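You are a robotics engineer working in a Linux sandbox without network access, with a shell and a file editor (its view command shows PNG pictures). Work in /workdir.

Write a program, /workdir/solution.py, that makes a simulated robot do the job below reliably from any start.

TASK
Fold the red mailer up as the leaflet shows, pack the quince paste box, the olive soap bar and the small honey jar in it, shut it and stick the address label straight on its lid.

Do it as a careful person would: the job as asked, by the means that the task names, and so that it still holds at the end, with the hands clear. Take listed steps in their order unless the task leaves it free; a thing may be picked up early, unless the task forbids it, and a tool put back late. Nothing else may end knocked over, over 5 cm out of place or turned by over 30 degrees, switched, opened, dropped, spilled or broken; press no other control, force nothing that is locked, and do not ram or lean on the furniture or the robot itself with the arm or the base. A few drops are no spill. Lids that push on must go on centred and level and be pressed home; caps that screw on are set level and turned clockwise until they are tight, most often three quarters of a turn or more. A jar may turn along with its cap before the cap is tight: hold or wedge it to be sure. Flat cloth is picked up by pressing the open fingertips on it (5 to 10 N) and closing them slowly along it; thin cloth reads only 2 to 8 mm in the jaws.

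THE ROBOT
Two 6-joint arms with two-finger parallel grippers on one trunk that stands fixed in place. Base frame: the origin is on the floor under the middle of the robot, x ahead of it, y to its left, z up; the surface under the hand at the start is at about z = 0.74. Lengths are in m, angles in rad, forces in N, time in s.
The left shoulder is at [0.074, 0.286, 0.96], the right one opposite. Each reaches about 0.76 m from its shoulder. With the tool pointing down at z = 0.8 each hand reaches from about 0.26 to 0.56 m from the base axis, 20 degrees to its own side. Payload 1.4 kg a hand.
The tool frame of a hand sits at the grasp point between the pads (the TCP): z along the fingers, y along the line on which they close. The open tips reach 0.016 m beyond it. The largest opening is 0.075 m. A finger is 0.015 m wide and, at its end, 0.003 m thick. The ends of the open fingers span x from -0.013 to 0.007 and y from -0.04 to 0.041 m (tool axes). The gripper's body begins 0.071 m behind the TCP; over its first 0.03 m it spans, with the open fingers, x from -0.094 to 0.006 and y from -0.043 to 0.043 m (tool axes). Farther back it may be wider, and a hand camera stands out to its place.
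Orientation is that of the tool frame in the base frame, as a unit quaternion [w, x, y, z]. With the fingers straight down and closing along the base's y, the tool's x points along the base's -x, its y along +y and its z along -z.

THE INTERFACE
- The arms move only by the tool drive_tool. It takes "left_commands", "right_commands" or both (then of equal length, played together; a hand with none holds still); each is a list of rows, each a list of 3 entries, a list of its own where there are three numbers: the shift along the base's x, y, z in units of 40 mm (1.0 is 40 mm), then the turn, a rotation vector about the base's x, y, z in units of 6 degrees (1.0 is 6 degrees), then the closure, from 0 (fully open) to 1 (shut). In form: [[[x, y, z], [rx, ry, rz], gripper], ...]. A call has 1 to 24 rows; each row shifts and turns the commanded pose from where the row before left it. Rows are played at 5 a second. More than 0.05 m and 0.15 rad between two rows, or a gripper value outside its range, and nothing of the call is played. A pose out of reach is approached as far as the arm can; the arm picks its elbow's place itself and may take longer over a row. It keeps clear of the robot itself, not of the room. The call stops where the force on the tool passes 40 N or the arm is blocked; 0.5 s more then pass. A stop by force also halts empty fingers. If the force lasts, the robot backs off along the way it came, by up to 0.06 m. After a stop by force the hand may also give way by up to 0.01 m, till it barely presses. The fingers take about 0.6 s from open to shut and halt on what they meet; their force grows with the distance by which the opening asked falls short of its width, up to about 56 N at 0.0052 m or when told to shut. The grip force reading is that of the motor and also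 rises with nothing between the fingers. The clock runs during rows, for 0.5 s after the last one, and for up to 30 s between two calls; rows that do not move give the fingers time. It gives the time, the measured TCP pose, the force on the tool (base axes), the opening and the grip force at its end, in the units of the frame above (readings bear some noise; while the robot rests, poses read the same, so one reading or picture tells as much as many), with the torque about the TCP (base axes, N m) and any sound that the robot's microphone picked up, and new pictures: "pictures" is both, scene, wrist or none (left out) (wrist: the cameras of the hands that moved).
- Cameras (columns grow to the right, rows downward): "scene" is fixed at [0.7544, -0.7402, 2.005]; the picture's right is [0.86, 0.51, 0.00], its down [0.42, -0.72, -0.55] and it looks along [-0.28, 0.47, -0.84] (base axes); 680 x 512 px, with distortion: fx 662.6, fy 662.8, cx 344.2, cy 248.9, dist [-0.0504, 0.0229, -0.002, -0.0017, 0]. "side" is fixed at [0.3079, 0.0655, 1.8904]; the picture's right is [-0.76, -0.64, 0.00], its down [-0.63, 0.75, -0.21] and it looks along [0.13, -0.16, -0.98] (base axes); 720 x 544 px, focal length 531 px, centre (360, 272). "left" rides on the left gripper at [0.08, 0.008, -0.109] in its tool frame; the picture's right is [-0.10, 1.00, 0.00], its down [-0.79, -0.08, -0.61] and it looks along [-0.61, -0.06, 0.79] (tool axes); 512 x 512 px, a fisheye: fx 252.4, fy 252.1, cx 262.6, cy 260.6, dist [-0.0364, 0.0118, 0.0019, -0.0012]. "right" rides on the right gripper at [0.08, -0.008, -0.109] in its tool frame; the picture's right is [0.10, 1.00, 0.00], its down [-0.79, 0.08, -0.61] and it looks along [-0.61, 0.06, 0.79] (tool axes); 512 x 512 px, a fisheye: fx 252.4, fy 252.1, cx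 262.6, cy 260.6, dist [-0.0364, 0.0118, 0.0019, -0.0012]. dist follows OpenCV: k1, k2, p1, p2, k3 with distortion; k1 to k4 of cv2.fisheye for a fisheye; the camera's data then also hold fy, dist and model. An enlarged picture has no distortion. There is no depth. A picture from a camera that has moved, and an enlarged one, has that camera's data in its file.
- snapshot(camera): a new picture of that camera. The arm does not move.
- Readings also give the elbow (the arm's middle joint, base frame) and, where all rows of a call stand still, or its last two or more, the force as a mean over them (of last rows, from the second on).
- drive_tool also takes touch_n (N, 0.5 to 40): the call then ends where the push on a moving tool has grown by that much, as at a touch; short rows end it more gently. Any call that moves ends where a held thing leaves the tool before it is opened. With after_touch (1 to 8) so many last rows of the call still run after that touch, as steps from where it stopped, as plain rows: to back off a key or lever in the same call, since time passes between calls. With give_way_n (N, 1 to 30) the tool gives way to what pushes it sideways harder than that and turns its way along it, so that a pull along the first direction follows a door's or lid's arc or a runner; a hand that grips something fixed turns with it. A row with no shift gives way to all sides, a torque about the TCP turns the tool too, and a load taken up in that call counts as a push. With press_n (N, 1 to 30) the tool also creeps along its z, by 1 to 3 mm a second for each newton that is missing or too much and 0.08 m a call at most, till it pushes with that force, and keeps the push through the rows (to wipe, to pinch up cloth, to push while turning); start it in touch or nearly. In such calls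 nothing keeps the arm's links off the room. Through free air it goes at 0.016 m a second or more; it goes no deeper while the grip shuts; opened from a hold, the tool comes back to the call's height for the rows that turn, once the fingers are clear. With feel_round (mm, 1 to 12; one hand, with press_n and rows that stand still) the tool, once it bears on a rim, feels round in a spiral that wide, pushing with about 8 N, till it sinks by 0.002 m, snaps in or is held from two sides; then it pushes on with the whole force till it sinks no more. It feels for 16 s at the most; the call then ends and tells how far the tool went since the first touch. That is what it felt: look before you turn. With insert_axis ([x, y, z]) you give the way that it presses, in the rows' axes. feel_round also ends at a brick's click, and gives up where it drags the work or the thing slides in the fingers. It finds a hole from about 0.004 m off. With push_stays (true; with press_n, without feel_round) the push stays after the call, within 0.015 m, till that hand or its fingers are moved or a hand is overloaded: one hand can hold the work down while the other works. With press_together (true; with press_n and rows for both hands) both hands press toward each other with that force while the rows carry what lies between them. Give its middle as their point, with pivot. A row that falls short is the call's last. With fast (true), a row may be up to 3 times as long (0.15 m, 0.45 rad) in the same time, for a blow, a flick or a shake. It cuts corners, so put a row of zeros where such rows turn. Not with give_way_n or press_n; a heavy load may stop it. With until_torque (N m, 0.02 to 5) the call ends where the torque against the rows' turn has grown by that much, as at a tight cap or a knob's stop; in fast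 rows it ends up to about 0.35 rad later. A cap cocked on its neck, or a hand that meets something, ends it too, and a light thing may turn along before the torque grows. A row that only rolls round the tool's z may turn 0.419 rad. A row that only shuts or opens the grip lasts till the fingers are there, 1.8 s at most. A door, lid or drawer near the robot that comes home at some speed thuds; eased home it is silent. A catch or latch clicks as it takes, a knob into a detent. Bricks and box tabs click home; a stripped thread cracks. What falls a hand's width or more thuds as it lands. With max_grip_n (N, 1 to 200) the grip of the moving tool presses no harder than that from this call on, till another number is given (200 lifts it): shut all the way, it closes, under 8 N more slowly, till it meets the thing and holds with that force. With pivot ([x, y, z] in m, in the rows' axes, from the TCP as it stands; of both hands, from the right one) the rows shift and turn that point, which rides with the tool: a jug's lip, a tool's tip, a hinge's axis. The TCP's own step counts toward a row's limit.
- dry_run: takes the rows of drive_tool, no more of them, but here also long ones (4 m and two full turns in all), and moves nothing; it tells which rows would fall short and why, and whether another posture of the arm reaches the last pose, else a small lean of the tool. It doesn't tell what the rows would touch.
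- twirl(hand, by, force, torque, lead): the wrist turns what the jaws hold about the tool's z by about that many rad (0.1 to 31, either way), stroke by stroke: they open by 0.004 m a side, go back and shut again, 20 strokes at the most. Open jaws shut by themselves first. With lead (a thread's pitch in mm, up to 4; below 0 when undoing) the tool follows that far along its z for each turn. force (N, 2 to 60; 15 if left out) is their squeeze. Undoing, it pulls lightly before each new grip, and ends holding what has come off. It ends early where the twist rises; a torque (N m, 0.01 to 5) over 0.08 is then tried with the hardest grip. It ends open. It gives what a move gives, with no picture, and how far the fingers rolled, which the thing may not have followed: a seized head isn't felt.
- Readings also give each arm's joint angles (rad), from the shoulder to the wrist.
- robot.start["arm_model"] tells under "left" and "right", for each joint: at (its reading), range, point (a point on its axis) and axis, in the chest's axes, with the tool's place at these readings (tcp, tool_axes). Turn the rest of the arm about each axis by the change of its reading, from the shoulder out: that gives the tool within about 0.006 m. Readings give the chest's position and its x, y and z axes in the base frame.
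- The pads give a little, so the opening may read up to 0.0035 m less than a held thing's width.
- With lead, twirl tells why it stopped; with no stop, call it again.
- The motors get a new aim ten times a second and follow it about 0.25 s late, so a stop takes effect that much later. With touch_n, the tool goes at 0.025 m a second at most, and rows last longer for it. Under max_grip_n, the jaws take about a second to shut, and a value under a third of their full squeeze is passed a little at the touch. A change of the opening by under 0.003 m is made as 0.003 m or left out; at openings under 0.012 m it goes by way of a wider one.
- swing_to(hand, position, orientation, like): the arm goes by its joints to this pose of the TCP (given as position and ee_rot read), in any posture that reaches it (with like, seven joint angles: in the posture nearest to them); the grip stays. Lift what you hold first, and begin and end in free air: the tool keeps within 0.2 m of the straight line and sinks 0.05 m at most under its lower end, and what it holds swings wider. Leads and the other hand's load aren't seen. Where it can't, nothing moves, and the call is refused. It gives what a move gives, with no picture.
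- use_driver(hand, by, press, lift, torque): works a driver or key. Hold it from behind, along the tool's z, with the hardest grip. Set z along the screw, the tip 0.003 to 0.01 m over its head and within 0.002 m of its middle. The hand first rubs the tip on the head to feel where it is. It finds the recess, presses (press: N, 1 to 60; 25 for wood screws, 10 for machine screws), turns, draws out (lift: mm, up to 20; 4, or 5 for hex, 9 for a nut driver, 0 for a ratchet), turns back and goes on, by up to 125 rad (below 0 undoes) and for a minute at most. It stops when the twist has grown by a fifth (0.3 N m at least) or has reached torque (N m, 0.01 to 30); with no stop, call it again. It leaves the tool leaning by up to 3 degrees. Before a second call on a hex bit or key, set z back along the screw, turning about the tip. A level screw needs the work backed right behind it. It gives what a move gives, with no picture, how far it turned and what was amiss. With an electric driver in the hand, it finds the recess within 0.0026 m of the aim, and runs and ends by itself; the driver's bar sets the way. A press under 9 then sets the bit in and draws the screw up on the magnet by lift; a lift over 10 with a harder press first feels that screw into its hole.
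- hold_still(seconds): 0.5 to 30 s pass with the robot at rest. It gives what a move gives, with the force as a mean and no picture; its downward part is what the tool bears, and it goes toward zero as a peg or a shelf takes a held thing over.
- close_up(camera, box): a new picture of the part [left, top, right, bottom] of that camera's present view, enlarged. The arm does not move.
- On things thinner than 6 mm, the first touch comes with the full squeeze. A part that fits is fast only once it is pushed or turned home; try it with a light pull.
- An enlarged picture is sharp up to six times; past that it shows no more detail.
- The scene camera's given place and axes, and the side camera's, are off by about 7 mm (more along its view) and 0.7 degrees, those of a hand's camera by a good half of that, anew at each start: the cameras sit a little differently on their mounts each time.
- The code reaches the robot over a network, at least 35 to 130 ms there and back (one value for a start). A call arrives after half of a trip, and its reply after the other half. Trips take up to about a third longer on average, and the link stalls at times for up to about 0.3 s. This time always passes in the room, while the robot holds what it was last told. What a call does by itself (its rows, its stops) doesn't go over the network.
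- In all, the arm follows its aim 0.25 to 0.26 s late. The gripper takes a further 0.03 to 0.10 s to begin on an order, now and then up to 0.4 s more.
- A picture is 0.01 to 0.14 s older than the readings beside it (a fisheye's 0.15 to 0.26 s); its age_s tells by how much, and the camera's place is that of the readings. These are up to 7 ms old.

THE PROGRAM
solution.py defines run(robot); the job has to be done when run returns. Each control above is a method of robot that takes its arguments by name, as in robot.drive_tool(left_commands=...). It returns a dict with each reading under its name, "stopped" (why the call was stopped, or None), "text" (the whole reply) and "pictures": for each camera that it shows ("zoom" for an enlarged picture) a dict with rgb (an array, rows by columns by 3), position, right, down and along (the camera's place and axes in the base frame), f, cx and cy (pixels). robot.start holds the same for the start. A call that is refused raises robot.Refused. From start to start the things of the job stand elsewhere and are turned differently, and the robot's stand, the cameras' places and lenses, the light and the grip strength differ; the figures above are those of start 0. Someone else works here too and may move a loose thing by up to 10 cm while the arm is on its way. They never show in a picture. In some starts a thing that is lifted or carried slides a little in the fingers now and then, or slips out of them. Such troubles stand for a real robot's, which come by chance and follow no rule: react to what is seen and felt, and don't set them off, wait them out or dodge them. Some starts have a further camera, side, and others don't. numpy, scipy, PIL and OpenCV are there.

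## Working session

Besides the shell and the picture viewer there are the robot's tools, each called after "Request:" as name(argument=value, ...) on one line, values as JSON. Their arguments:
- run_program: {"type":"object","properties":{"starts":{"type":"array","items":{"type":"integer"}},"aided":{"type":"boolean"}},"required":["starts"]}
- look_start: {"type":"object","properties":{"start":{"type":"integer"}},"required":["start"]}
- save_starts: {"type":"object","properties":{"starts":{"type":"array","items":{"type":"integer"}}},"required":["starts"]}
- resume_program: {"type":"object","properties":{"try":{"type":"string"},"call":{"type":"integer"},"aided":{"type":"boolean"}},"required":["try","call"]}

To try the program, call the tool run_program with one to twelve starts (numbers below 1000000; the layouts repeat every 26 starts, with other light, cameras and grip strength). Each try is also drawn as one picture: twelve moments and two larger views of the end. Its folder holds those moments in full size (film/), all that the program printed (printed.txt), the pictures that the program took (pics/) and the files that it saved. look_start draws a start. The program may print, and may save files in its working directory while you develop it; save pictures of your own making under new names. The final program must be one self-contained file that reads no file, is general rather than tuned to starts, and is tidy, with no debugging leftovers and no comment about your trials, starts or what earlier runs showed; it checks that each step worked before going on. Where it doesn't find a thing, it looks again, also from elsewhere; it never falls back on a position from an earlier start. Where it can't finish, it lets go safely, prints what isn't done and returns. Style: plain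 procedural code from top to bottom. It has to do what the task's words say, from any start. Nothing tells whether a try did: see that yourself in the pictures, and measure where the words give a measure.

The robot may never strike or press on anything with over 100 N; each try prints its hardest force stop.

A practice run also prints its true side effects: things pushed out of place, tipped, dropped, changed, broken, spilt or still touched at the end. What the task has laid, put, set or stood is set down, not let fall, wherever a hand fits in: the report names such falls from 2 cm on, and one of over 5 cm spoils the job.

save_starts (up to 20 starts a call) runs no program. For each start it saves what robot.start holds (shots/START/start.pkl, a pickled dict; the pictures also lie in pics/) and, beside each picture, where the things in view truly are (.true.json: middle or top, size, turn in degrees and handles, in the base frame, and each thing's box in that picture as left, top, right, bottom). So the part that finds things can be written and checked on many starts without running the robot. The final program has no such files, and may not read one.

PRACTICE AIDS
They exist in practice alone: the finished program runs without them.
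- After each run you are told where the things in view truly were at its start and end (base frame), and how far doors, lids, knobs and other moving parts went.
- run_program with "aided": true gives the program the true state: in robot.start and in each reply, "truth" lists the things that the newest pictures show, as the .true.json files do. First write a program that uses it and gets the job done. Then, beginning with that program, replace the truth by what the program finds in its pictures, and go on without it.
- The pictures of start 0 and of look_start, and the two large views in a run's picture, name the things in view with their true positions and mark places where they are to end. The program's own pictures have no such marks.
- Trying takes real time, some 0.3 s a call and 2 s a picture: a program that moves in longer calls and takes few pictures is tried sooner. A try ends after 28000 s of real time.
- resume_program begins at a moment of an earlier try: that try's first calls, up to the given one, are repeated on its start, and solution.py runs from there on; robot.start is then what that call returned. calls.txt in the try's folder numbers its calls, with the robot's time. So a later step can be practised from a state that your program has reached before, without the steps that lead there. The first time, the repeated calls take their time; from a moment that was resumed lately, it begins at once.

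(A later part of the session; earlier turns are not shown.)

```bash
cd /workdir; cat dev/fold.py; cat dev/dbg.py; cat solution.py
```

```text
from dbg import *
MM=1e-3
def spot(x,y,z=0.0):
    B,o=S['box']; return o+B@vec(x,y,z)*MM
def held(yaw=0.0,lean=0.0,roll=0.0):
    return S['box'][0]@down(yaw,lean,roll)
def way(x,y,z=0.0): return S['box'][0]@vec(x,y,z)
def box_frame(x,y,yaw): return about(Z,yaw),vec(x,y,TABLE)
def box_pose():
    B,o=S['box']; return vec(o[0],o[1],np.degrees(np.arctan2(B[1,0],B[0,0])))
PIV={'front wall':(0,-61.5),'back wall':(0,61.5),'left outer wall':(-98.3,0),'right outer wall':(98.3,0)}
def true_box():
    T=S['robot'].truth; m=T['red mailer']; n=m['n']; yaw=[m['yaw']]; c=np.array(m['centre'][:2])
    if all(k in T and T[k]['n']==n for k in('left outer wall','right outer wall')):
        d=np.array(T['right outer wall']['pivot'])-T['left outer wall']['pivot']; yaw+=[m['yaw']+wrap(np.degrees(np.arctan2(d[1],d[0]))-m['yaw'])]*2
    S['box']=box_frame(*c,np.mean(yaw))
def sb(tag,*h): st(tag,*h,frame=S['box'])
def closure(opening): return 1-opening/75.0
def corner(lean):
    return vec(np.interp(lean,[-4,4],[-0.009,0.006]),0,0.014)

def press_on(hand,x,y,R,opening=0.0,press=16.0,at=TIP,z=3.0,height=60):
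    travel(hand,spot(x,y,height),R,closure(opening),at)
    follow({hand:[way_point(spot(x,y,z+15),at=at),way_point(spot(x,y,z+5),at=at),way_point(spot(x,y,z),at=at),way_point(push=-press*Z,at=at)]})
def let_go(hand,height=0.06,at=TIP):
    p,R=aimed(hand)
    follow({hand:[way_point(push=0*Z,at=at),way_point(p+R@at+height*Z,at=at)]},speed=.12,rest=0)
def drag(hand,target,at=TIP,press=9.0,lean=None):
    B0,o0=S['box']; start=box_pose(); p,R=aimed(hand); rel=B0.T@(p+R@at-o0); Rr=B0.T@R
    d=np.array(target)-start; n=int(max(abs(d[2])/10,np.hypot(*d[:2])/.03))+1; path=[way_point(push=-press*Z,at=at)]
    for t in np.arange(1,n+1)/n:
        B,o=box_frame(*(start+t*d)); path.append(way_point(o+B@rel,B@Rr,push=-press*Z,at=at))
    follow({hand:path},speed=.1); S['box']=B,o

def lift_edge(hand,hinge,out,length,R,top=38,grip_n=9,press=20):
    side=np.sign(R[:,1]@out); axis=cross(out,Z); opening=min(length+0.010,0.075); gap=(opening-length)/2
    end=corner(np.degrees(np.arcsin(-R[2,0])))
    inner=end-side*(opening/2+0.0015)*Y
    pin=hinge-out*(gap+0.0015)+0.003*Z
    R0=about(axis,-2.3)@R
    travel(hand,pin+0.05*Z,R0,closure(opening/MM),inner)
    follow({hand:[way_point(pin+0.008*Z,at=inner)]},speed=.1); settle(hand)
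    follow({hand:[way_point(pin,at=inner),way_point(push=-press*Z,at=inner+side*0.008*Y)]},speed=.04)
    inner=inner+side*gap/2*Y
    follow({hand:[way_point(pin,R0,1,at=inner)]},rest=3,max_grip_n=grip_n)
    follow({hand:[way_point(pin,about(axis,a)@R,push=-press*Z,at=inner) for a in (10,25,top)]},speed=.12); brief('rolled',hand)
    w=width(hand)
    follow({hand:[way_point(pin,about(axis,16)@R,push=-press*Z,at=inner),way_point(pin+0.002*Z,push=0*Z,at=inner)]},speed=.15)
    follow({hand:[way_point(grip=0,at=inner),way_point(pin+0.02*Z,at=inner),way_point(pin+0.06*Z,R,at=inner)]},speed=.12,max_grip_n=200,rest=0)
    return w
def arc(hinge,out,r,a,R,moment=0.0,off=4.5,grip=1):
    t=np.radians(a); along=out*np.cos(t)+Z*np.sin(t); normal=Z*np.cos(t)-out*np.sin(t)
    p=hinge+0.0015*Z+(along*r-normal*off)*MM
    p[2]=max(p[2],TABLE+0.004)
    return way_point(p,R,grip,normal*moment/(r*MM))


def reach(hand,p,R,at=TIP):
    arm=S[hand]; seed=arm['at'].copy()
    d=p[:2]-arm['points'][0][:2]
    seed[:]=np.arctan2(d[1],d[0])*arm['axes'][0][2],0.5,1.4,1.2,1.57,0
    q,miss=solve_joints(arm,p-R@at,R,seed)
    return q if miss<1e-3 else None
def route(hand,p,R,grip=None,at=TIP):
    arm=S[hand]; q=reach(hand,p,R,at); p0,R0=aimed(hand); p0=p0+R0@at
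    if q is None: q=solve_joints(arm,p-R@at,R)[0]; raise Trouble(f'unreachable {hand} {p*1000}')
    n=int(np.abs(q-arm['aim']).max()/0.4)+1
    return [way_point(p0+t*(p-p0),true_chain(arm,arm['aim']+t*(q-arm['aim']))[1] if t<1 else R,grip,0*Z,at) for t in np.arange(1,n+1)/n]
def travel(hand,p,R,grip=None,at=TIP,**options):
    return follow({hand:route(hand,p,R,grip,at)},speed=.22,rest=0,**options)
def azimuth(hand,p):
    d=p[:2]-S[hand]['points'][0][:2]; return np.degrees(np.arctan2(d[1],d[0]))
def outward(hand,p,least=0.0):
    d=p[:2]-S[hand]['points'][0][:2]
    lean=np.clip((np.linalg.norm(d)-0.39)/0.0042,least,45)
    return down(azimuth(hand,p),lean),corner(lean)
OTHER=dict(left='right',right='left')
SIDE=dict(left=1,right=-1)
MIDDLE=vec(0,55,0)
CATCHES=[((205,-56.2),(0,1)),((128,158),(-.82,.57)),((82,266),(-1,0)),((-140,113),(.48,-.87)),((-205,56.2),(0,-1)),((-151.5,-90),(1,0)),((112,-121),(0,1))]
def balls(hand,q):
    p,R,points,_=true_chain(S[hand],q)
    on_tool=np.array([(-44,0,-90),(-25,0,-40),(-2,0,6),(80,0,-115),(-64,65,-45),(-64,-65,-45)])*MM
    return np.vstack([p+on_tool@R.T,points[3:],np.linspace(points[3],points[2],6)[1:]]),vec(30,18,5,28,10,10,62,47,50,30,30,30,30,45)*MM
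def clearance(hand,q,other=None):
    a,ra=balls(hand,q); b,rb=balls(OTHER[hand],S[OTHER[hand]]['aim'] if other is None else other)
    return (np.linalg.norm(a[:,None]-b,axis=2)-ra[:,None]-rb).min()
def stroke_plan(hand,pivot,holder,point,inward,spin):
    """How far this hand can turn the blank by pulling one point of its rim round"""
    path=[]
    if (point-0.015*inward)[0]<0.345: return path
    for a in np.linspace(0,spin,int(abs(spin)/7)+2):
        T=about(Z,a); p=pivot+T@(point-0.005*inward-pivot); R,at=outward(hand,p)
        q=reach(hand,p+0.01*Z,R,at)
        if p[0]<0.27 or q is None or clearance(hand,q,holder)<0.025 or (T@inward)@R[:,0]<-0.5: break
        path.append((a,p,R,T@inward))
    return path
def turn_blank(spin):
    pivot=spot(*MIDDLE); m=vec(np.sign(spin),1,1); hand='left' if spin>0 else 'right'
    R,at=outward(OTHER[hand],pivot,30); holder=reach(OTHER[hand],pivot,R,at)
    path=max([stroke_plan(hand,pivot,holder,spot(*(vec(x,y,0)*m)),way(*(vec(u,v,0)*m)),spin) for (x,y),(u,v) in CATCHES],key=len)
    print('stroke',hand,path[-1][0],path[0][1]*1000,path[-1][1]*1000)
    press_on(OTHER[hand],*MIDDLE[:2],R,0,4,at)
    _,p,Rp,inward=path[0]
    travel(hand,p-0.012*inward+0.06*Z,Rp,1)
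    follow({hand:[way_point(p-0.012*inward+0.010*Z),way_point(p-0.012*inward+0.002*Z,push=-2*Z)]},speed=.1); sb('down',hand)
    follow({hand:[way_point(p+0.002*Z,R_,push=u*2-2*Z) for a,p,R_,u in path]},speed=.1); sb('pushed',hand,OTHER[hand])
    follow({hand:[way_point(tip(hand)-0.01*path[-1][3]+0.01*Z,push=0*Z),way_point(path[-1][1]+0.07*Z)],
            OTHER[hand]:[way_point(push=0*Z,at=at),way_point(pivot+0.07*Z,at=at)]},speed=.15,rest=0)
    stow(*HANDS)
def shift_blank(move_by):
    c=spot(*MIDDLE,)+0.003*Z; hand='left' if c[1]+move_by[1]/2>0 else 'right'
    end=c+1.4*move_by; R,at=outward(hand,max(c,end,key=lambda p:np.linalg.norm(p[:2]-S[hand]['points'][0][:2])))
    press_on(hand,*MIDDLE[:2],R,0,4,at)
    follow({hand:[way_point(push=2.2*unit(move_by)-4*Z,at=at),way_point(end,at=at)]},speed=.08); sb('shifted',hand)
    follow({hand:[way_point(tip(hand,at),push=0*Z,at=at),way_point(tip(hand,at)+0.06*Z,at=at)]},rest=0)
    stow(hand)
def stow(*hands):
    follow({hand:route(hand,vec(.33,.3*SIDE[hand],.9),down(0)) for hand in hands},speed=.25,rest=0)
def place_blank(x,y,yaw):
    for i in range(8):
        true_box(); spin=wrap(yaw-box_pose()[2]); B,o=box_frame(x,y,yaw); d=o+B@MIDDLE*MM-spot(*MIDDLE); print('place',box_pose()*[1000,1000,1],d*1000)
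        if np.linalg.norm(d)>(.015 if abs(spin)<5 else .03): shift_blank(d)
        elif abs(spin)>=5: turn_blank(spin)
        else: return
def brief(tag,hand):
    B,o=S['box']; print(tag,(B.T@(tip(hand)-o)*1000).round().astype(int),'e',(B.T@(pose(hand)[0]-aimed(hand)[0])*1000).round().astype(int),'w%.0f'%(width(hand)*1000),angles(),f'MISS{S["miss"]*1000:.0f}' if S.get('miss',0)>1e-3 else ''); S['miss']=0
OUT=dict(left=-1,right=1)
def at_side(hand,s,y,z): return spot(OUT[hand]*s,y,z)
def mirrored(hand,yaw=0,lean=0,roll=0): return held(90+OUT[hand]*yaw,lean,OUT[hand]*roll)
def holder_point(hand,z,press=0.0,s=52,y=-4):
    return way_point(at_side(hand,s,y,z),mirrored(hand,-18,30,7),1,-press*Z,corner(30))
def hold_base(hand,press=14):
    w=holder_point(hand,110,s=62,y=-20); travel(hand,w['p'],w['R'],1,w['at'])
    follow({hand:[holder_point(hand,40,y=-8),holder_point(hand,12),holder_point(hand,5),holder_point(hand,5,press)]})
def leave_base(hand):
    follow({hand:[holder_point(hand,5),holder_point(hand,40,y=-8),holder_point(hand,110,s=62,y=-20),holder_point(hand,130,s=170,y=-25)]},speed=.15,rest=0)
def ear_point(hand,end,e,attitude,push=0,off=0,r=36,h=26,wall=86):
    t,w=np.radians([e,wall]); up=vec(0,end*np.cos(w),np.sin(w)); inward=vec(0,-end*np.sin(w),np.cos(w))
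    along=X*np.cos(t)+inward*np.sin(t); n=inward*np.cos(t)-X*np.sin(t)
    p=vec(95,end*61.5,1.5)+h*up+r*along-(off+6)*n
    return way_point(at_side(hand,*p),mirrored(hand,*attitude),1,way(OUT[hand]*n[0],*n[1:])*push)
def ear_paths(hand,top=150):
    E=lambda *a,**k: ear_point(hand,*a,**k)
    W=lambda s,y,z,attitude: way_point(at_side(hand,s,y,z),mirrored(hand,*attitude),1,0*Z)
    front=[W(135,-120,95,(-42,0,45)),W(118,-119,28,(-42,0,45)),E(-1,-30,(-45,0,45)),E(-1,-5,(-45,0,43)),E(-1,25,(-42,0,40),.3),E(-1,60,(-25,0,40),.5),E(-1,90,(-10,0,42),1),E(-1,120,(5,0,37),1),E(-1,top,(8,0,32),1)]
    over=[E(-1,120,(5,0,37)),E(-1,90,(0,0,42),off=8),W(135,-10,55,(0,5,42)),W(175,0,70,(-5,15,45)),W(185,122,70,(-5,22,50))]
    back=[W(120,122,30,(-5,20,50)),E(1,-30,(-5,16,48)),E(1,-5,(-2,13,46)),E(1,25,(-2,8,42),.3),E(1,60,(-12,3,42),.5),E(1,90,(-25,0,43),1),E(1,120,(-40,0,42),1),E(1,top+9,(-50,0,42),1)]
    out=[E(1,120,(-40,0,42)),E(1,90,(-25,0,45),off=8),W(135,5,60,(-20,5,42)),W(200,0,95,(0,15,45))]
    return front,over,back,out
def fold_ears(hand):
    front,over,back,out=ear_paths(hand)
    travel(hand,front[0]['p'],front[0]['R'],1)
    follow({hand:front[:2]+front[1:]},speed=.12,rest=3); brief('front',hand)
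    follow({hand:over+back[:1]},speed=.18,rest=0)
    follow({hand:back},speed=.12,rest=3); brief('back',hand)
    follow({hand:out},speed=.18,rest=0); brief('rel',hand)
def heading(degrees): return vec(np.cos(np.radians(degrees)),np.sin(np.radians(degrees)))
def side_point(outer,top,inner,r,off=4.5):
    n=heading(outer+top+inner+90)
    return vec(98.3,1.5)+63*heading(outer)+6.7*heading(outer+top)+r*heading(outer+top+inner)-off*n,n
def fork(hand,s,z,opening,lean,roll,push=(0,0),y=-3):
    at=corner(lean)+OUT[hand]*opening/2*MM*Y
    return way_point(at_side(hand,s,y,z),mirrored(hand,0,lean,roll),closure(opening),way(OUT[hand]*push[0],0,push[1]),at)
def curl_point(outer,curl,r,off):
    top=np.interp(curl,[0,60,180],[0,12,90]); return side_point(outer,top,curl-top,r,off)
def straddle(hand,outer,curl,r,d,lean=25):
    p,n=curl_point(outer,curl,r,2.5); m=heading(outer+90); q=vec(98.3,1.5)+d*heading(outer)-3.0*m
    inner=(45+1.0*curl)/r; arm=(p-(98.3,1.5))@heading(outer+curl)
    support=max(0,(170-inner*arm)/d); gap=q-p
    return fork(hand,*p,np.linalg.norm(gap),lean,np.clip(np.degrees(np.arctan2(-gap[1],gap[0])),6,58),inner*n+support*m)
def side_paths(hand):
    F=lambda *a,**k: fork(hand,*a,**k)
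    under=[F(241,4,0,15,45),F(220,4,0,15,45)]
    lift=[F(*curl_point(o,c,r,4.5)[0],w,25,roll,curl_point(o,c,r,4.5)[1]*m) for o,c,r,w,roll,m in[(8,20,48,0,50,.5),(25,28,40,0,55,1.2),(45,34,39,0,55,1.2),(65,36,39,0,48,1.3),(66,36,39,64,48,1.3)]]
    curl=[straddle(hand,*x) for x in[(82,40,41,45),(92,52,42,45),(92,75,42,42),(91,100,42,40),(90,125,41,37),(89,150,40,33),(89,168,38,29)]]
    return under,lift,curl
def carry(x,y,yaw):
    stow('right')
    travel('left',spot(0,-61.5,100),held(0,15),closure(40)); follow({'left':[way_point(spot(0,-61.5,33))]},speed=.1); settle('left')
    move('left',grip=1,max_grip_n=15,rest=3); brief('pinch','left')
    start=box_pose(); d=vec(x,y,yaw)-start; path=[]
    for t in np.linspace(0,1,10)[1:]:
        S['box']=box_frame(*(start+t*d)); path.append(way_point(spot(0,-61.5,33),held(0,15)))
    follow({'left':path},speed=.15); settle('left'); brief('turned','left')
    move('left',grip=closure(30),max_grip_n=200); move('left',spot(0,-70,120)); true_box()
    stow('left')
def lift_sides():
    for hand in HANDS:
        lift_edge(hand,at_side(hand,168,-5,0),way(OUT[hand],0),.0603,mirrored(hand,0,30)); true_box()
        travel(hand,at_side(hand,200,-20,120),mirrored(hand,0,20,30),1)
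def roll_side(hand):
    under,lift,curl=side_paths(hand); o=OTHER[hand]
    w=fork(hand,250,50,0,15,45); travel(hand,w['p'],w['R'],1,w['at']); follow({hand:[fork(hand,243,12,0,15,45)]},speed=.15,rest=0)
    follow({hand:under},speed=.05,rest=0)
    follow({hand:lift[:-1]},speed=.12,rest=0); brief('lift',hand)
    lag=0*Z
    for w in lift[-1:]+curl:
        follow({hand:[{**w,'p':w['p']+lag}]},speed=.07,late=True)
        e=tip(hand,w['at'])-w['p']; lag=np.clip(lag-0.7*e,-.015,.015); brief(f"curl {(S['box'][0].T@e*1000).round()}",hand)
def lid_chain(B,lid,tk,d,roll,m=0):
    p=vec(61.5,1.5)+63*heading(B)+119.7*heading(B+lid)+(55.7-d)*heading(B+lid+tk); n=heading(B+lid+tk+90); p=p-4.5*n
    return way_point(spot(0,p[0],max(p[1],4)),held(0,0,-roll),1,way(0,*n)*m)
def wall_angle(hand,hinge,out):
    d=tip(hand)-hinge-0.0015*Z; return np.degrees(np.arctan2(d[2],d@out)+0.0045/np.hypot(d[2],d@out))
def overbend(hand,hinge,out,R,top=157):
    a=top
    for i in range(7):
        follow({hand:[arc(hinge,out,52,a,R,.7)]},speed=.08,rest=4)
        now=wall_angle(hand,hinge,out); print('  bend',round(a),round(now),angles().split('box')[0]); a=min(a+0.6*max(0,top+4-now),top+20)
def back_wall():
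    press_on('right',0,-37,held(0,0,45),z=5)
    h,u=spot(0,61.5),way(0,1)
    P=lambda r,a,roll,m=0: arc(h,u,r,a,held(0,0,-roll),m)
    follow({'left':[way_point(spot(0,315,50),held(0,0,-45),1),P(250,3,45)]},speed=.15,rest=0)
    follow({'left':[P(248,0,45),P(230,0,45)]},speed=.05,rest=0)
    follow({'left':[lid_chain(*x) for x in[(5,5,20,14,52,.5),(15,13,22,28,60,1),(35,28,20,28,60,1.5),(55,43,20,28,60,2),(68,53,20,28,55,2)]]},speed=.12,rest=0); brief('s1','left')
    follow({'left':[lid_chain(*x) for x in[(55,43,20,28,60),(35,28,20,28,65),(20,15,18,28,65)]]+[P(130,16,65)]},speed=.2,rest=0)
    follow({'left':[P(52,18,65),P(52,40,65,.15),P(52,65,60,.25),P(52,90,50,.35),P(52,110,42,.5),P(52,130,35,.6)]},speed=.1,rest=0)
    overbend('left',h,u,held(0,0,-30))
    follow({'left':[P(52,115,40),P(52,90,50),P(52,60,60),P(100,40,60)]},speed=.15,rest=0); brief('rel','left')
    let_go('right',.03); true_box()
    travel('right',spot(-25,-140,50),held(0,0,45),1)
def front_wall():
    follow({'left':route('left',spot(-190,120,160),held(0,25,-10),1)+[way_point(spot(-190,10,120)),way_point(spot(-40,10,100))]},speed=.2,rest=0)
    press_on('left',-40,22,held(0,25,-10),at=corner(25)); brief('hold','left')
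    h,u=spot(-25,-61.5),way(0,-1)
    P=lambda r,a,roll,m=0: arc(h,u,r,a,held(0,0,roll),m)
    follow({'right':[way_point(spot(-25,-140,50),held(0,0,45),1),P(75,10,45)]},speed=.15,rest=0)
    follow({'right':[P(73,0,45),P(54,0,45)]},speed=.05,rest=0)
    follow({'right':[P(53,20,50,.1),P(52,40,55,.15),P(52,65,55,.25),P(52,90,55,.3),P(52,110,55,.4),P(52,130,55,.45)]},speed=.1,rest=0)
    overbend('right',h,u,held(0,0,50))
    follow({'right':[P(52,120,50),P(52,90,50),P(60,60,45),P(100,60,45)]},speed=.15,rest=0); brief('rel','right')
    let_go('left',.1); true_box()
import pickle, time, copy, os
from core import *
np.set_printoptions(precision=1,suppress=True,linewidth=220)
class Spy:
    def __init__(s,robot,n0=0): s._r=robot; s.n=n0; s.log=[]; s.start=robot.start; s.Refused=robot.Refused; s.truth={}; s.t0=time.time(); s.note(robot.start)
    def note(s,r):
        for t in r.get('truth',[]): s.truth[t['name'].replace('red mailer ','')]=dict(t,n=s.n)
    def __getattr__(s,k):
        f=getattr(s._r,k)
        def g(**a):
            r=f(**a); s.n+=1; s.note(r); r.pop('truth',None)
            s.log.append(dict(n=s.n,call=k,r={x:y for x,y in r.items() if x!='pictures'},arms={h:{x:np.copy(S[h][x]) for x in('aim','sent','way','push','trim')} for h in HANDS if h in S}))
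            if r.get('stopped'): print('  !! call',s.n,'stopped',r['stopped'])
            for line in r.get('text','').split('\n'):
                if 'out of reach' in line and k!='dry_run': print('  !! call',s.n,line[:260])
            for x in r:
                if 'sound' in x or 'heard' in x: print('  ~~ call',s.n,x,r[x])
            return r
        return g
def begin(robot,ck=None):
    if ck:
        d=pickle.load(open(ck,'rb')); S.update(d); S['robot']=Spy(robot,d['n']); S['reading']={**S['reading'],**robot.start}
    else:
        S['robot']=Spy(robot); S['reading']=robot.start; S['start']=robot.start
        for h in HANDS: S[h]=new_arm(robot.start,h)
def ck(name):
    d={k:v for k,v in S.items() if k!='robot'}; d['n']=S['robot'].n
    pickle.dump(d,open(f'ck_{name}.pkl','wb')); print(f'== ck {name} call {d["n"]} t={S["reading"].get("time_s")} real={time.time()-S["robot"].t0:.0f}')
def end(): pickle.dump(S['robot'].log,open('log.pkl','wb'))
SH=dict(zip(['front wall','back wall','left front ear','right front ear','left back ear','right back ear','left outer wall','left wall top','left inner wall','right outer wall','right wall top','right inner wall','lid','left lid wing','right lid wing','tuck flap'],'F B lf rf lb rb LO LT LI RO RT RI lid lw rw tk'.split()))
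def angles():
    T=S['robot'].truth; n=max([t['n'] for t in T.values()]+[0]); s=' '.join(f"{v}={T[k]['now']:.0f}" for k,v in SH.items() if k in T and T[k]['n']==n and abs(T[k]['now'])>0.5)
    m=T.get('red mailer')
    return s+(f" box{(np.array(m['centre'])*1000).round().astype(int).tolist()} y{m['yaw']:.0f} t{m['tilt']}" if m else '')
def st(tag,*hands,frame=None):
    s=f'[{S["robot"].n}] {tag}:'
    for h in hands:
        p,R=pose(h); a=aimed(h)[0]; B,o=frame if frame else (np.eye(3),np.zeros(3))
        s+=f' {h[0]} {B.T@(tip(h)-o)*1000} e{B.T@(p-a)*1000} r{B.T@np.degrees(turn_of(R@aimed(h)[1].T))} F{B.T@force(h)} w{width(h)*1000:.1f}'
    print(' '.join(s.split()),angles(),f'MISS{S["miss"]*1000:.0f}' if S.get('miss',0)>1e-3 else ''); S['miss']=0
def zoom(cam,p,half):
    c=S['start']['pictures'][cam]; v=np.array(p)-c['position']; z=v@c['along']; u=v@c['right']/z*c['f']+c['cx']; w=v@c['down']/z*c['f']+c['cy']; hw=half/z*c['f']
    H,W=c['rgb'].shape[:2]
    return S['robot'].close_up(camera=cam,box=[max(0,int(u-hw*1.33)),max(0,int(w-hw)),min(W,int(u+hw*1.33)),min(H,int(w+hw))])
def main(f):
    def run(robot):
        try: f(robot)
        except (Balked,Trouble) as e:
            import traceback; print(''.join(traceback.format_tb(e.__traceback__)[1:3]),repr(e))
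        finally: end()
    return run
def setup6(robot):
    begin(robot); E=pickle.load(open('/workdir/dev/err6.pkl','rb'))
    for h in HANDS: S[h]['errors']=E[h]; S[h]['goal']=pose(h)
import sys
sys.path.insert(0,'/workdir/dev')
from fold import *
@main
def run(robot):
    begin(robot,'/workdir/runs/045_start6/ck_d.pkl'); true_box()
    carry(.465,.03,-90); lift_sides(); ck('e')
    hold_base('right'); true_box(); fold_ears('left'); leave_base('right')
    hold_base('left',press=20); true_box(); fold_ears('right'); true_box()
    ck('f')
    hand='right'; roll_side(hand)
    ck('g')
    follow({hand:[fork(hand,91,28,9,25,4,(-4,0))]},speed=.05,rest=3,pictures='wrist'); brief('pinch',hand)
```

```bash
cd /workdir; ls runs/046_start6 runs/046_start6/pics runs/046_start6/film | head -60; tail -30 runs/046_start6/printed.txt; cat dev/geom.py; ls start0/pics
```

```text
runs/046_start6:
calls.txt
ck_e.pkl
ck_f.pkl
ck_g.pkl
film
film.png
log.pkl
pics
printed.txt
solution.py

runs/046_start6/film:
00_117s.png
01_133s.png
02_141s.png
03_160s.png
04_180s.png
05_190s.png
06_213s.png
07_226s.png
08_252s.png
09_283s.png
10_299s.png
11_323s.png

runs/046_start6/pics:
195_right.json
195_right.png
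pinch [  2 -63  39] e [ 2 -2  6] w3 F=90 B=81 lf=-30 rf=-30 lb=-36 lid=-14 box[402, -48, 742] y-3 t0 
turned [  4 -61  36] e [3 0 3] w3 F=90 B=82 lf=-30 rf=-30 lb=-36 lid=-14 box[466, 29, 742] y-90 t0 
rolled [-175   -2   15] e [ 10  -4 -12] w33 F=88 B=82 lf=-30 lb=-36 lid=-14 box[466, 31, 742] y-90 t0 
rolled [187  -4  23] e [ 1 -6 -4] w57 lf=-30 rf=-30 rb=-37 RI=42 box[466, 26, 742] y-90 t0 
  !! call 123 stopped stopped in row 9 (right hand): the held thing left the tool; the commanded pose is now the measured one
== ck e call 126 t=251.5 real=69
front [-65 -43  29] e [ 2 -3  0] w0 F=80 B=81 lf=155 rf=-30 lb=-36 rb=-37 box[467, 33, 741] y-90 t0 
back [-65  42  24] e [-2 -3 -5] w0 F=80 B=81 lf=81 rf=-30 lb=152 box[467, 33, 741] y-90 t0 
rel [-203    9   98] e [-3  9  3] w0 F=80 B=81 rf=-30 rb=-37 box[467, 33, 741] y-90 t0 
front [ 66 -42  30] e [ 0 -1  1] w0 F=75 B=81 lf=81 rf=154 lb=79 rb=-37 box[467, 33, 741] y-90 t0 
back [66 47 28] e [2 2 0] w0 F=75 B=74 lf=81 rf=81 lb=79 rb=146 box[467, 33, 741] y-90 t0 
rel [202   5  91] e [ 2  5 -4] w0 F=75 B=74 lf=81 rf=81 lb=79 RI=16 box[467, 33, 741] y-90 t0 
== ck f call 141 t=301.8 real=131
lift [122   7 111] e [-4  2  5] w0 F=75 B=74 lf=81 rf=81 lb=79 rb=80 RO=63 RT=10 RI=33 box[467, 33, 741] y-90 t0 
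curl [-1. -2. -4.] [145   2  79] e [-1 -2 -3] w64 F=75 B=74 lf=81 rf=82 lb=79 rb=82 RO=67 RT=7 RI=28 box[467, 33, 741] y-90 t0 
curl [ 3. -2. -6.] [110   2  76] e [ 2 -3 -8] w64 F=75 B=74 lf=81 rf=88 lb=79 rb=88 RO=86 RT=6 RI=26 box[467, 33, 741] y-90 t0 
curl [ 1. -2. -4.] [85  1 70] e [  3  -5 -10] w64 F=75 B=74 lf=81 rf=106 lb=79 rb=105 RO=94 RT=12 RI=36 box[467, 33, 741] y-90 t0 
curl [ 2. -2. -1.] [81  2 65] e [  4  -6 -10] w61 F=75 B=74 lf=81 rf=106 lb=79 rb=106 RO=94 RT=23 RI=45 box[467, 33, 741] y-90 t0 
curl [-0. -1.  3.] [77  3 59] e [ 3 -6 -7] w56 F=75 B=74 lf=81 rf=105 lb=79 rb=105 RO=94 RT=40 RI=51 box[467, 33, 741] y-90 t0 
curl [-5.  0.  7.] [76  5 53] e [-1 -6 -1] w46 F=75 B=74 lf=81 rf=100 lb=79 rb=100 RO=93 RT=41 RI=69 box[467, 33, 741] y-90 t0 
curl [-5.  1. 15.] [81  5 50] e [-5 -5 11] w33 F=74 B=74 lf=81 rf=95 lb=79 rb=95 RO=92 RT=30 RI=97 box[467, 33, 741] y-90 t0 
curl [-11.  -2.  19.] [81  3 50] e [-14  -7  26] w29 F=75 B=74 lf=81 rf=92 lb=79 rb=92 RO=90 RT=25 RI=107 box[467, 33, 741] y-90 t0 
== ck g call 153 t=321.3 real=162
pinch [85  5 49] e [-10   1  18] w27 F=75 B=75 lf=81 rf=89 lb=79 rb=89 RO=89 RT=24 RI=110 box[467, 33, 741] y-90 t0 
"""offline: hand cloud against box panels (box frame, mm)"""
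import numpy as np, cv2
from core import *
from scipy.spatial import ConvexHull
def mir(p): return [(-x,y) for x,y in p]
EAR=[(95,66),(147.5,66),(151.5,70),(151.5,106.5),(127.6,119.7),(95,122)]
WING=[(87,127),(96,128.8),(116,142.7),(130,160.3),(140.3,177.5),(140.3,218.2),(87,237)]
# name: parent, hinge point, outward dir, polygon (flat coords)
PAN={'base':(None,None,None,[(-98.3,-61.5),(98.3,-61.5),(98.3,61.5),(-98.3,61.5)]),
 'F':('base',(0,-61.5),(0,-1),[(-95,-61.5),(95,-61.5),(95,-124.4),(-95,-124.4)]),
 'B':('base',(0,61.5),(0,1),[(-95,61.5),(95,61.5),(95,124.6),(-95,124.6)]),
 'lid':('B',(0,124.6),(0,1),[(-87.5,124.6),(87.5,124.6),(87.5,244.3),(-87.5,244.3)]),
 'tk':('lid',(0,244.3),(0,1),[(-82,244.3),(82,244.3),(82,280),(76,294),(62,300),(-62,300),(-76,294),(-82,280)])}
for s,a,A in((1,'r','R'),(-1,'l','L')):
    m=lambda P,e=1:[(s*x,e*y) for x,y in P]
    PAN[a+'f']=('F',(s*95,0),(s,0),m(EAR,-1)); PAN[a+'b']=('B',(s*95,0),(s,0),m(EAR)); PAN[a+'w']=('lid',(s*87,0),(s,0),m(WING))
    PAN[A+'O']=('base',(s*98.3,0),(s,0),m([(98.3,-62.4),(161.3,-62.4),(161.3,62.4),(98.3,62.4)]))
    PAN[A+'T']=(A+'O',(s*161.3,0),(s,0),m([(161.3,-58.4),(168,-58.4),(168,58.4),(161.3,58.4)]))
    PAN[A+'I']=(A+'T',(s*168,0),(s,0),m([(168,-58.4),(228.3,-55),(231.5,-43),(231.5,43),(228.3,55),(168,58.4)]))
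def frames(ang):
    T={'base':(np.eye(3),np.zeros(3))}
    for k,(par,h,u,_) in PAN.items():
        if par:
            R0,t0=T[par]; r=about(np.cross([*u,0],Z),ang.get(k,0)); h=vec(*h,1.5); T[k]=R0@r,t0+R0@(h-r@h)
    return T
def hull_cloud(V,step=2.0):
    V=np.array(V,float); H=ConvexHull(V); P=[]
    for a,b,c in V[H.simplices]:
        n=int(max(np.linalg.norm(a-b),np.linalg.norm(a-c),np.linalg.norm(b-c))/step)+1
        i,j=np.mgrid[:n+1,:n+1].reshape(2,-1); k=i+j<=n; P.append(a+np.outer(i[k]/n,b-a)+np.outer(j[k]/n,c-a))
    P=np.vstack(P); return P[np.unique((P/step*1.5).round().astype(int),axis=0,return_index=True)[1]]
SEC=[(14,-9,6,3),(8,-9,6,4.5),(-40,-60,6,15),(-55,-97,6,20),(-71,-100,6,22)]
sec=lambda z,a,b,t:[(x,y,z) for x in(a,b) for y in(0,t)]
FING=np.vstack([hull_cloud(sec(*SEC[i])+sec(*SEC[i+1]),1.5 if i<2 else 3) for i in range(4)])
BODY=np.vstack([hull_cloud([(x,y,z) for x in(-94,6) for y in(-43,43) for z in(-71,-101)],4),hull_cloud([(x,y,z) for x in(-75,-13) for y in(-31,31) for z in(-101,-190)],6),
   hull_cloud([(x,y,z) for x in(62,100) for y in(-22,22) for z in(-100,-140)],5),hull_cloud([(x,y,z) for x in(-13,80) for y in(-8,8) for z in(-140,-150)],6)])
def cloud(w=0): return np.vstack([FING+[0,w/2,0],FING*[1,-1,1]-[0,w/2,0],BODY])
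def pdist(P,k,T):
    R,t=T[k]; q=(P-t)@R; poly=np.array(PAN[k][3],float); c=poly.mean(0); d=np.full(len(q),-1e9)
    for a,b in zip(poly,np.roll(poly,-1,0)):
        n=unit([b[1]-a[1],a[0]-b[0]]); n=n*np.sign(n@(a-c)); d=np.maximum(d,(q[:,:2]-a)@n)
    e=abs(q[:,2]-1.5)-1.5
    return np.where((d<0)&(e<0),np.maximum(d,e),np.hypot(np.maximum(d,0),np.maximum(e,0))),q
def placed(wp,w=None):
    """way point (base frame = box frame at identity) -> cloud in mm"""
    w=75*(1-wp['grip']) if w is None else w; C=cloud(w); return (C-wp['at']*1000)@wp['R'].T+(wp['p']-[0,0,TABLE])*1000,C
def near(wp,ang,lim=8,skip=()):
    P,C=placed(wp); T=frames(ang); out=[]
    for k in PAN:
        if k in skip: continue
        d,q=pdist(P,k,T); i=d.argmin()
        if d[i]<lim: out.append(f'{k}:{d[i]:.0f}@{C[i].round().astype(int).tolist()}'.replace(' ',''))
    if P[:,2].min()<lim: out.append(f'table:{P[:,2].min():.0f}')
    return ' '.join(out)
def between(a,b,t):
    R=turn(t*turn_of(b['R']@a['R'].T))@a['R']; pa=a['p']+a['R']@(b['at']-a['at'])
    return dict(p=pa+t*(b['p']-pa),R=R,at=b['at'],grip=a['grip']+t*(b['grip']-a['grip']))
def draw(items,out,views=((0,0),(90,0),(0,90)),K=1.3,c=(60,20,70),size=330):
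    rows=[]
    for wps,ang in items:
        T=frames(ang); row=[]
        for az,el in views:
            V=about(X,el)@about(Z,-az); im=np.full((size,size,3),255,np.uint8)
            px=lambda P:((((P-c)@V.T)[:,[0,2]]*[K,-K])+size/2).round().astype(np.int32)
            for wp in wps:
                P,_=placed(wp); u=px(P); u=u[(u>=0).all(1)&(u<size).all(1)]; im[u[:,1],u[:,0]]=(150,150,150)
            for k in PAN:
                R,t=T[k]; cv2.polylines(im,[px(np.c_[PAN[k][3],np.full(len(PAN[k][3]),1.5)]@R.T+t)],True,(0,0,220),1,cv2.LINE_AA)
            row.append(np.pad(im,((1,1),(1,1),(0,0))))
        rows.append(np.vstack(row))
    cv2.imwrite(out,np.hstack(rows))
import pickle, fold
def setup(x=.46,y=.12,yaw=-90):
    st6=pickle.load(open('/workdir/shots/6/start.pkl','rb'))
    for h in HANDS: S[h]=new_arm(st6,h)
    S['C']=fold.box_frame(x,y,yaw); S['box']=fold.box_frame(0,0,0)
def world(wp):
    B,o=S['C']; return o+B@(wp['p']-[0,0,TABLE]),B@wp['R']
def ik(hand,wp):
    p,R=world(wp); arm=S[hand]; d=p[:2]-arm['points'][0][:2]
    seed=vec(np.arctan2(d[1],d[0])*arm['axes'][0][2],0.5,1.4,1.2,1.57,0)
    return solve_joints(arm,p-R@wp['at'],R,seed)
def arm_ok(hand,wp,other=None):
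    q,miss=ik(hand,wp); arm=S[hand]; p,R=world(wp); cam=p+R@(vec(.08,0,-.115)-wp['at'])
    m=np.minimum(q-arm['low'],arm['high']-q); s=f'j{m.argmin()+1}:{np.degrees(m.min()):.0f}' if m.min()<.25 else ''
    if miss>1e-3: s+=f' MISS{miss*1000:.0f}'
    if cam[0]<.22 and cam[2]<.93: s+=f' cam{cam[0]*1000:.0f}'
    if other is not None:
        c=fold.clearance(hand,q,ik(fold.OTHER[hand],other)[0])
        if c<.04: s+=f' arms{c*1000:.0f}'
    return s
000_left.json
000_left.png
000_right.json
000_right.png
000_scene.json
000_scene.png
000_side.json
000_side.png
```

View /workdir/runs/046_start6/pics/195_right.png

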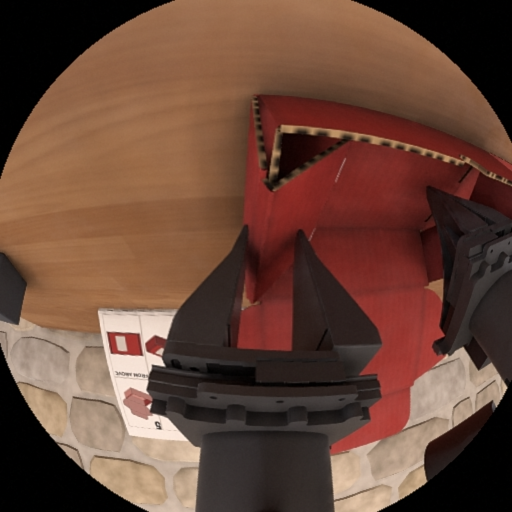

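View /workdir/runs/046_start6/film/11_323s.png

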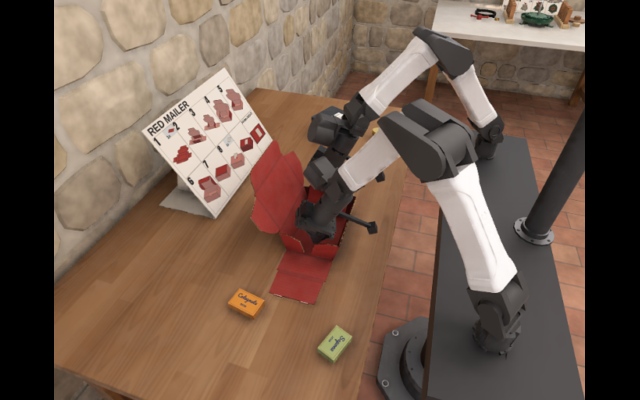

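```bash
cd /workdir; python3 -c "
import cv2
im=cv2.imread('runs/046_start6/pics/195_right.png')
c=im[80:310,220:400]
cv2.imwrite('pics/z1.png',cv2.resize(c,None,fx=4,fy=4,interpolation=cv2.INTER_CUBIC))
"; ls runs/043_start6/pics; ls pics | head -50
```

```text
187_left.json
187_left.png
187_right.json
187_right.png
f10.png
f11.png
f12.png
f13.png
f14.png
f15.png
f16.png
f17.png
f18.png
f19.png
f21.png
f22.png
f23.png
f24.png
f25.png
f26.png
f27.png
f28.png
f29.png
f30.png
f31.png
f32.png
f33.png
f34.png
f35.png
f36.png
f4.png
f5.png
f6.png
f7.png
f8.png
f9.png
g.png
lay.png
m.png
m2.png
ov0.png
ov12.png
ov16.png
ov4.png
ov8.png
rect.png
s6.png
z1.png
```

View /workdir/pics/z1.png

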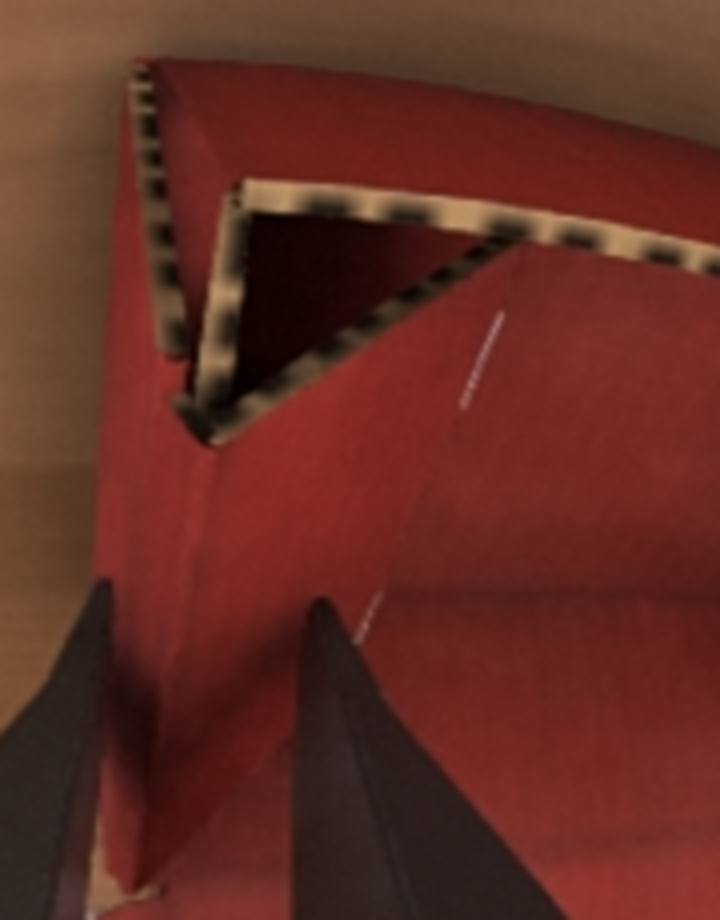

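```bash
cd /workdir; cat runs/045_start6/printed.txt | cut -c1-170; cat dev/lg.py; grep -n "" runs/044_start6/printed.txt | cut -c1-170 | head -50
```

```text
s1 [ -6   2 183] e [-6 -3 -1] w0 F=16 B=102 lid=10 tk=19 box[402, -54, 741] y-2 t0 
  bend 157 149 F=16 B=146 lb=-26 rb=-26 lid=-15 tk=7 
  bend 163 156 F=16 B=153 lb=-49 rb=-49 lid=-23 tk=6 
  bend 164 161 F=16 B=158 lb=-69 rb=-69 lid=-30 tk=9 
  bend 161 161 F=16 B=158 lb=-70 rb=-70 lid=-30 tk=9 
  bend 157 161 F=16 B=158 lb=-70 rb=-70 lid=-30 tk=9 
  bend 154 161 F=16 B=158 lb=-70 rb=-70 lid=-29 tk=9 
  bend 151 160 F=16 B=158 lb=-70 rb=-70 lid=-29 tk=10 
rel [  5 142  58] e [ 5  1 -4] w0 F=16 B=140 lb=-39 lid=-10 tk=26 box[402, -54, 741] y-2 t0 
== ck c call 74 t=156.1 real=45
hold [-42  25   4] e [-9  3 -2] w0 F=16 B=81 lb=-36 rb=-37 lid=-14 box[402, -49, 742] y-3 t0 
  bend 157 156 F=148 B=81 lf=-29 rf=-29 lb=-36 lid=-14 
  bend 158 161 F=154 B=81 lf=-52 rf=-52 lb=-36 lid=-14 
  bend 154 164 F=156 B=81 lf=-62 rf=-62 lb=-36 lid=-14 
  bend 149 161 F=153 B=81 lf=-55 rf=-55 lb=-36 lid=-14 
  bend 146 159 F=151 B=81 lf=-49 rf=-49 lb=-36 lid=-14 
  bend 144 159 F=150 B=81 lf=-48 rf=-48 lb=-36 lid=-14 
  bend 142 158 F=150 B=81 lf=-45 rf=-45 lb=-36 lid=-14 
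rel [ -20 -114   87] e [4 2 1] w0 F=88 B=81 lf=-30 rf=-30 lb=-36 lid=-14 box[402, -49, 742] y-3 t0 
== ck d call 89 t=184.7 real=76
pinch [ -2 -59  26] e [-2  2 -7] w3 F=89 B=81 lf=-30 rf=-30 lb=-36 lid=-14 box[403, -45, 742] y-3 t0 
turned [ -1 -59  35] e [-1  2  2] w3 F=86 B=82 lf=-30 rf=-30 lb=-34 RO=1 lid=-14 box[468, 29, 748] y-89 t4 
rolled [-182    2   24] e [ 4  0 -3] w60 F=86 B=83 lf=-30 lb=-34 LT=2 LI=40 lid=-13 box[468, 29, 742] y-89 t0 
rolled [187  -2  23] e [ 1 -4 -4] w57 lf=-30 rf=-30 rb=-37 LI=17 RI=41 box[469, 22, 742] y-89 t0 
  !! call 123 stopped stopped in row 9 (right hand): the held thing left the tool; the commanded pose is now the measured one
  File "solution.py", line 8, in run
    carry(.465,.03,-90); lift_sides(); ck('e')
                         ~~~~~~~~~~^^
  File "/workdir/dev/fold.py", line 190, in lift_sides
    lift_edge(hand,at_side(hand,168,-5,0),way(OUT[hand],0),.0603,mirrored(hand,0,30)); true_box()
    ~~~~~~~~~^^^^^^^^^^^^^^^^^^^^^^^^^^^^^^^^^^^^^^^^^^^^^^^^^^^^^^^^^^^^^^^^^^^^^^^^
 Balked('the arm was held up')
import sys; sys.path.insert(0,'/workdir/dev')
from fold import *
run,ckf,hand,a,b=sys.argv[1:6]
S.update(pickle.load(open(ckf,'rb'))); B,o=S['box']
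for e in pickle.load(open(f'runs/{run}/log.pkl','rb')):
    if int(a)<=e['n']<=int(b):
        q=np.array(e['r'][hand+'_joint angles'])[JOINTS]; p,R=true_chain(S[hand],q,e['arms'][hand]['way'])[:2]; p2,R2=true_chain(S[hand],e['arms'][hand]['aim'],e['arms'][hand]['way'])[:2]
        print(e['n'],e['r']['time_s'],B.T@(p+R@TIP-o)*1000,'aim',B.T@(p2+R2@TIP-o)*1000,'F',B.T@e['r'][hand+'_ft_force'],'w',e['r'][hand+'_gripper_width'],e['r'][hand+'_grasp_force'])
1:140 0.5 F=138 F=139 F=75 F=74 B=76 lf=-1 rf=-1 lb=-21 lid=-7 box[403, -54, 741] y-2 t0
2:140 5 F=139 F=139 F=82 F=82 B=76 lf=-1 rf=-1 lb=-21 lid=-7 box[403, -54, 741] y-2 t0
3:140 10 F=139 F=140 F=84 F=83 B=76 lf=-1 rf=-1 lb=-21 lid=-7 box[403, -54, 741] y-2 t0
4:140 25 F=139 F=140 F=84 F=83 B=76 lf=-1 rf=-1 lb=-21 lid=-7 box[403, -53, 741] y-2 t0
5:155 0.5 F=144 F=147 F=86 F=85 B=76 lf=-10 rf=-10 lb=-21 lid=-7 box[404, -53, 741] y-2 t0
6:155 10 F=146 F=156 F=92 F=92 B=76 lf=-31 rf=-31 lb=-21 lid=-7 box[404, -53, 741] y-2 t0
7:168 0.5 F=158 F=160 F=94 F=94 B=76 lf=-36 rf=-36 lb=-21 lid=-7 box[404, -53, 741] y-2 t0
8:168 10 F=160 F=160 F=96 F=96 B=76 lf=-44 rf=-44 lb=-21 lid=-7 box[404, -53, 741] y-2 t0
```

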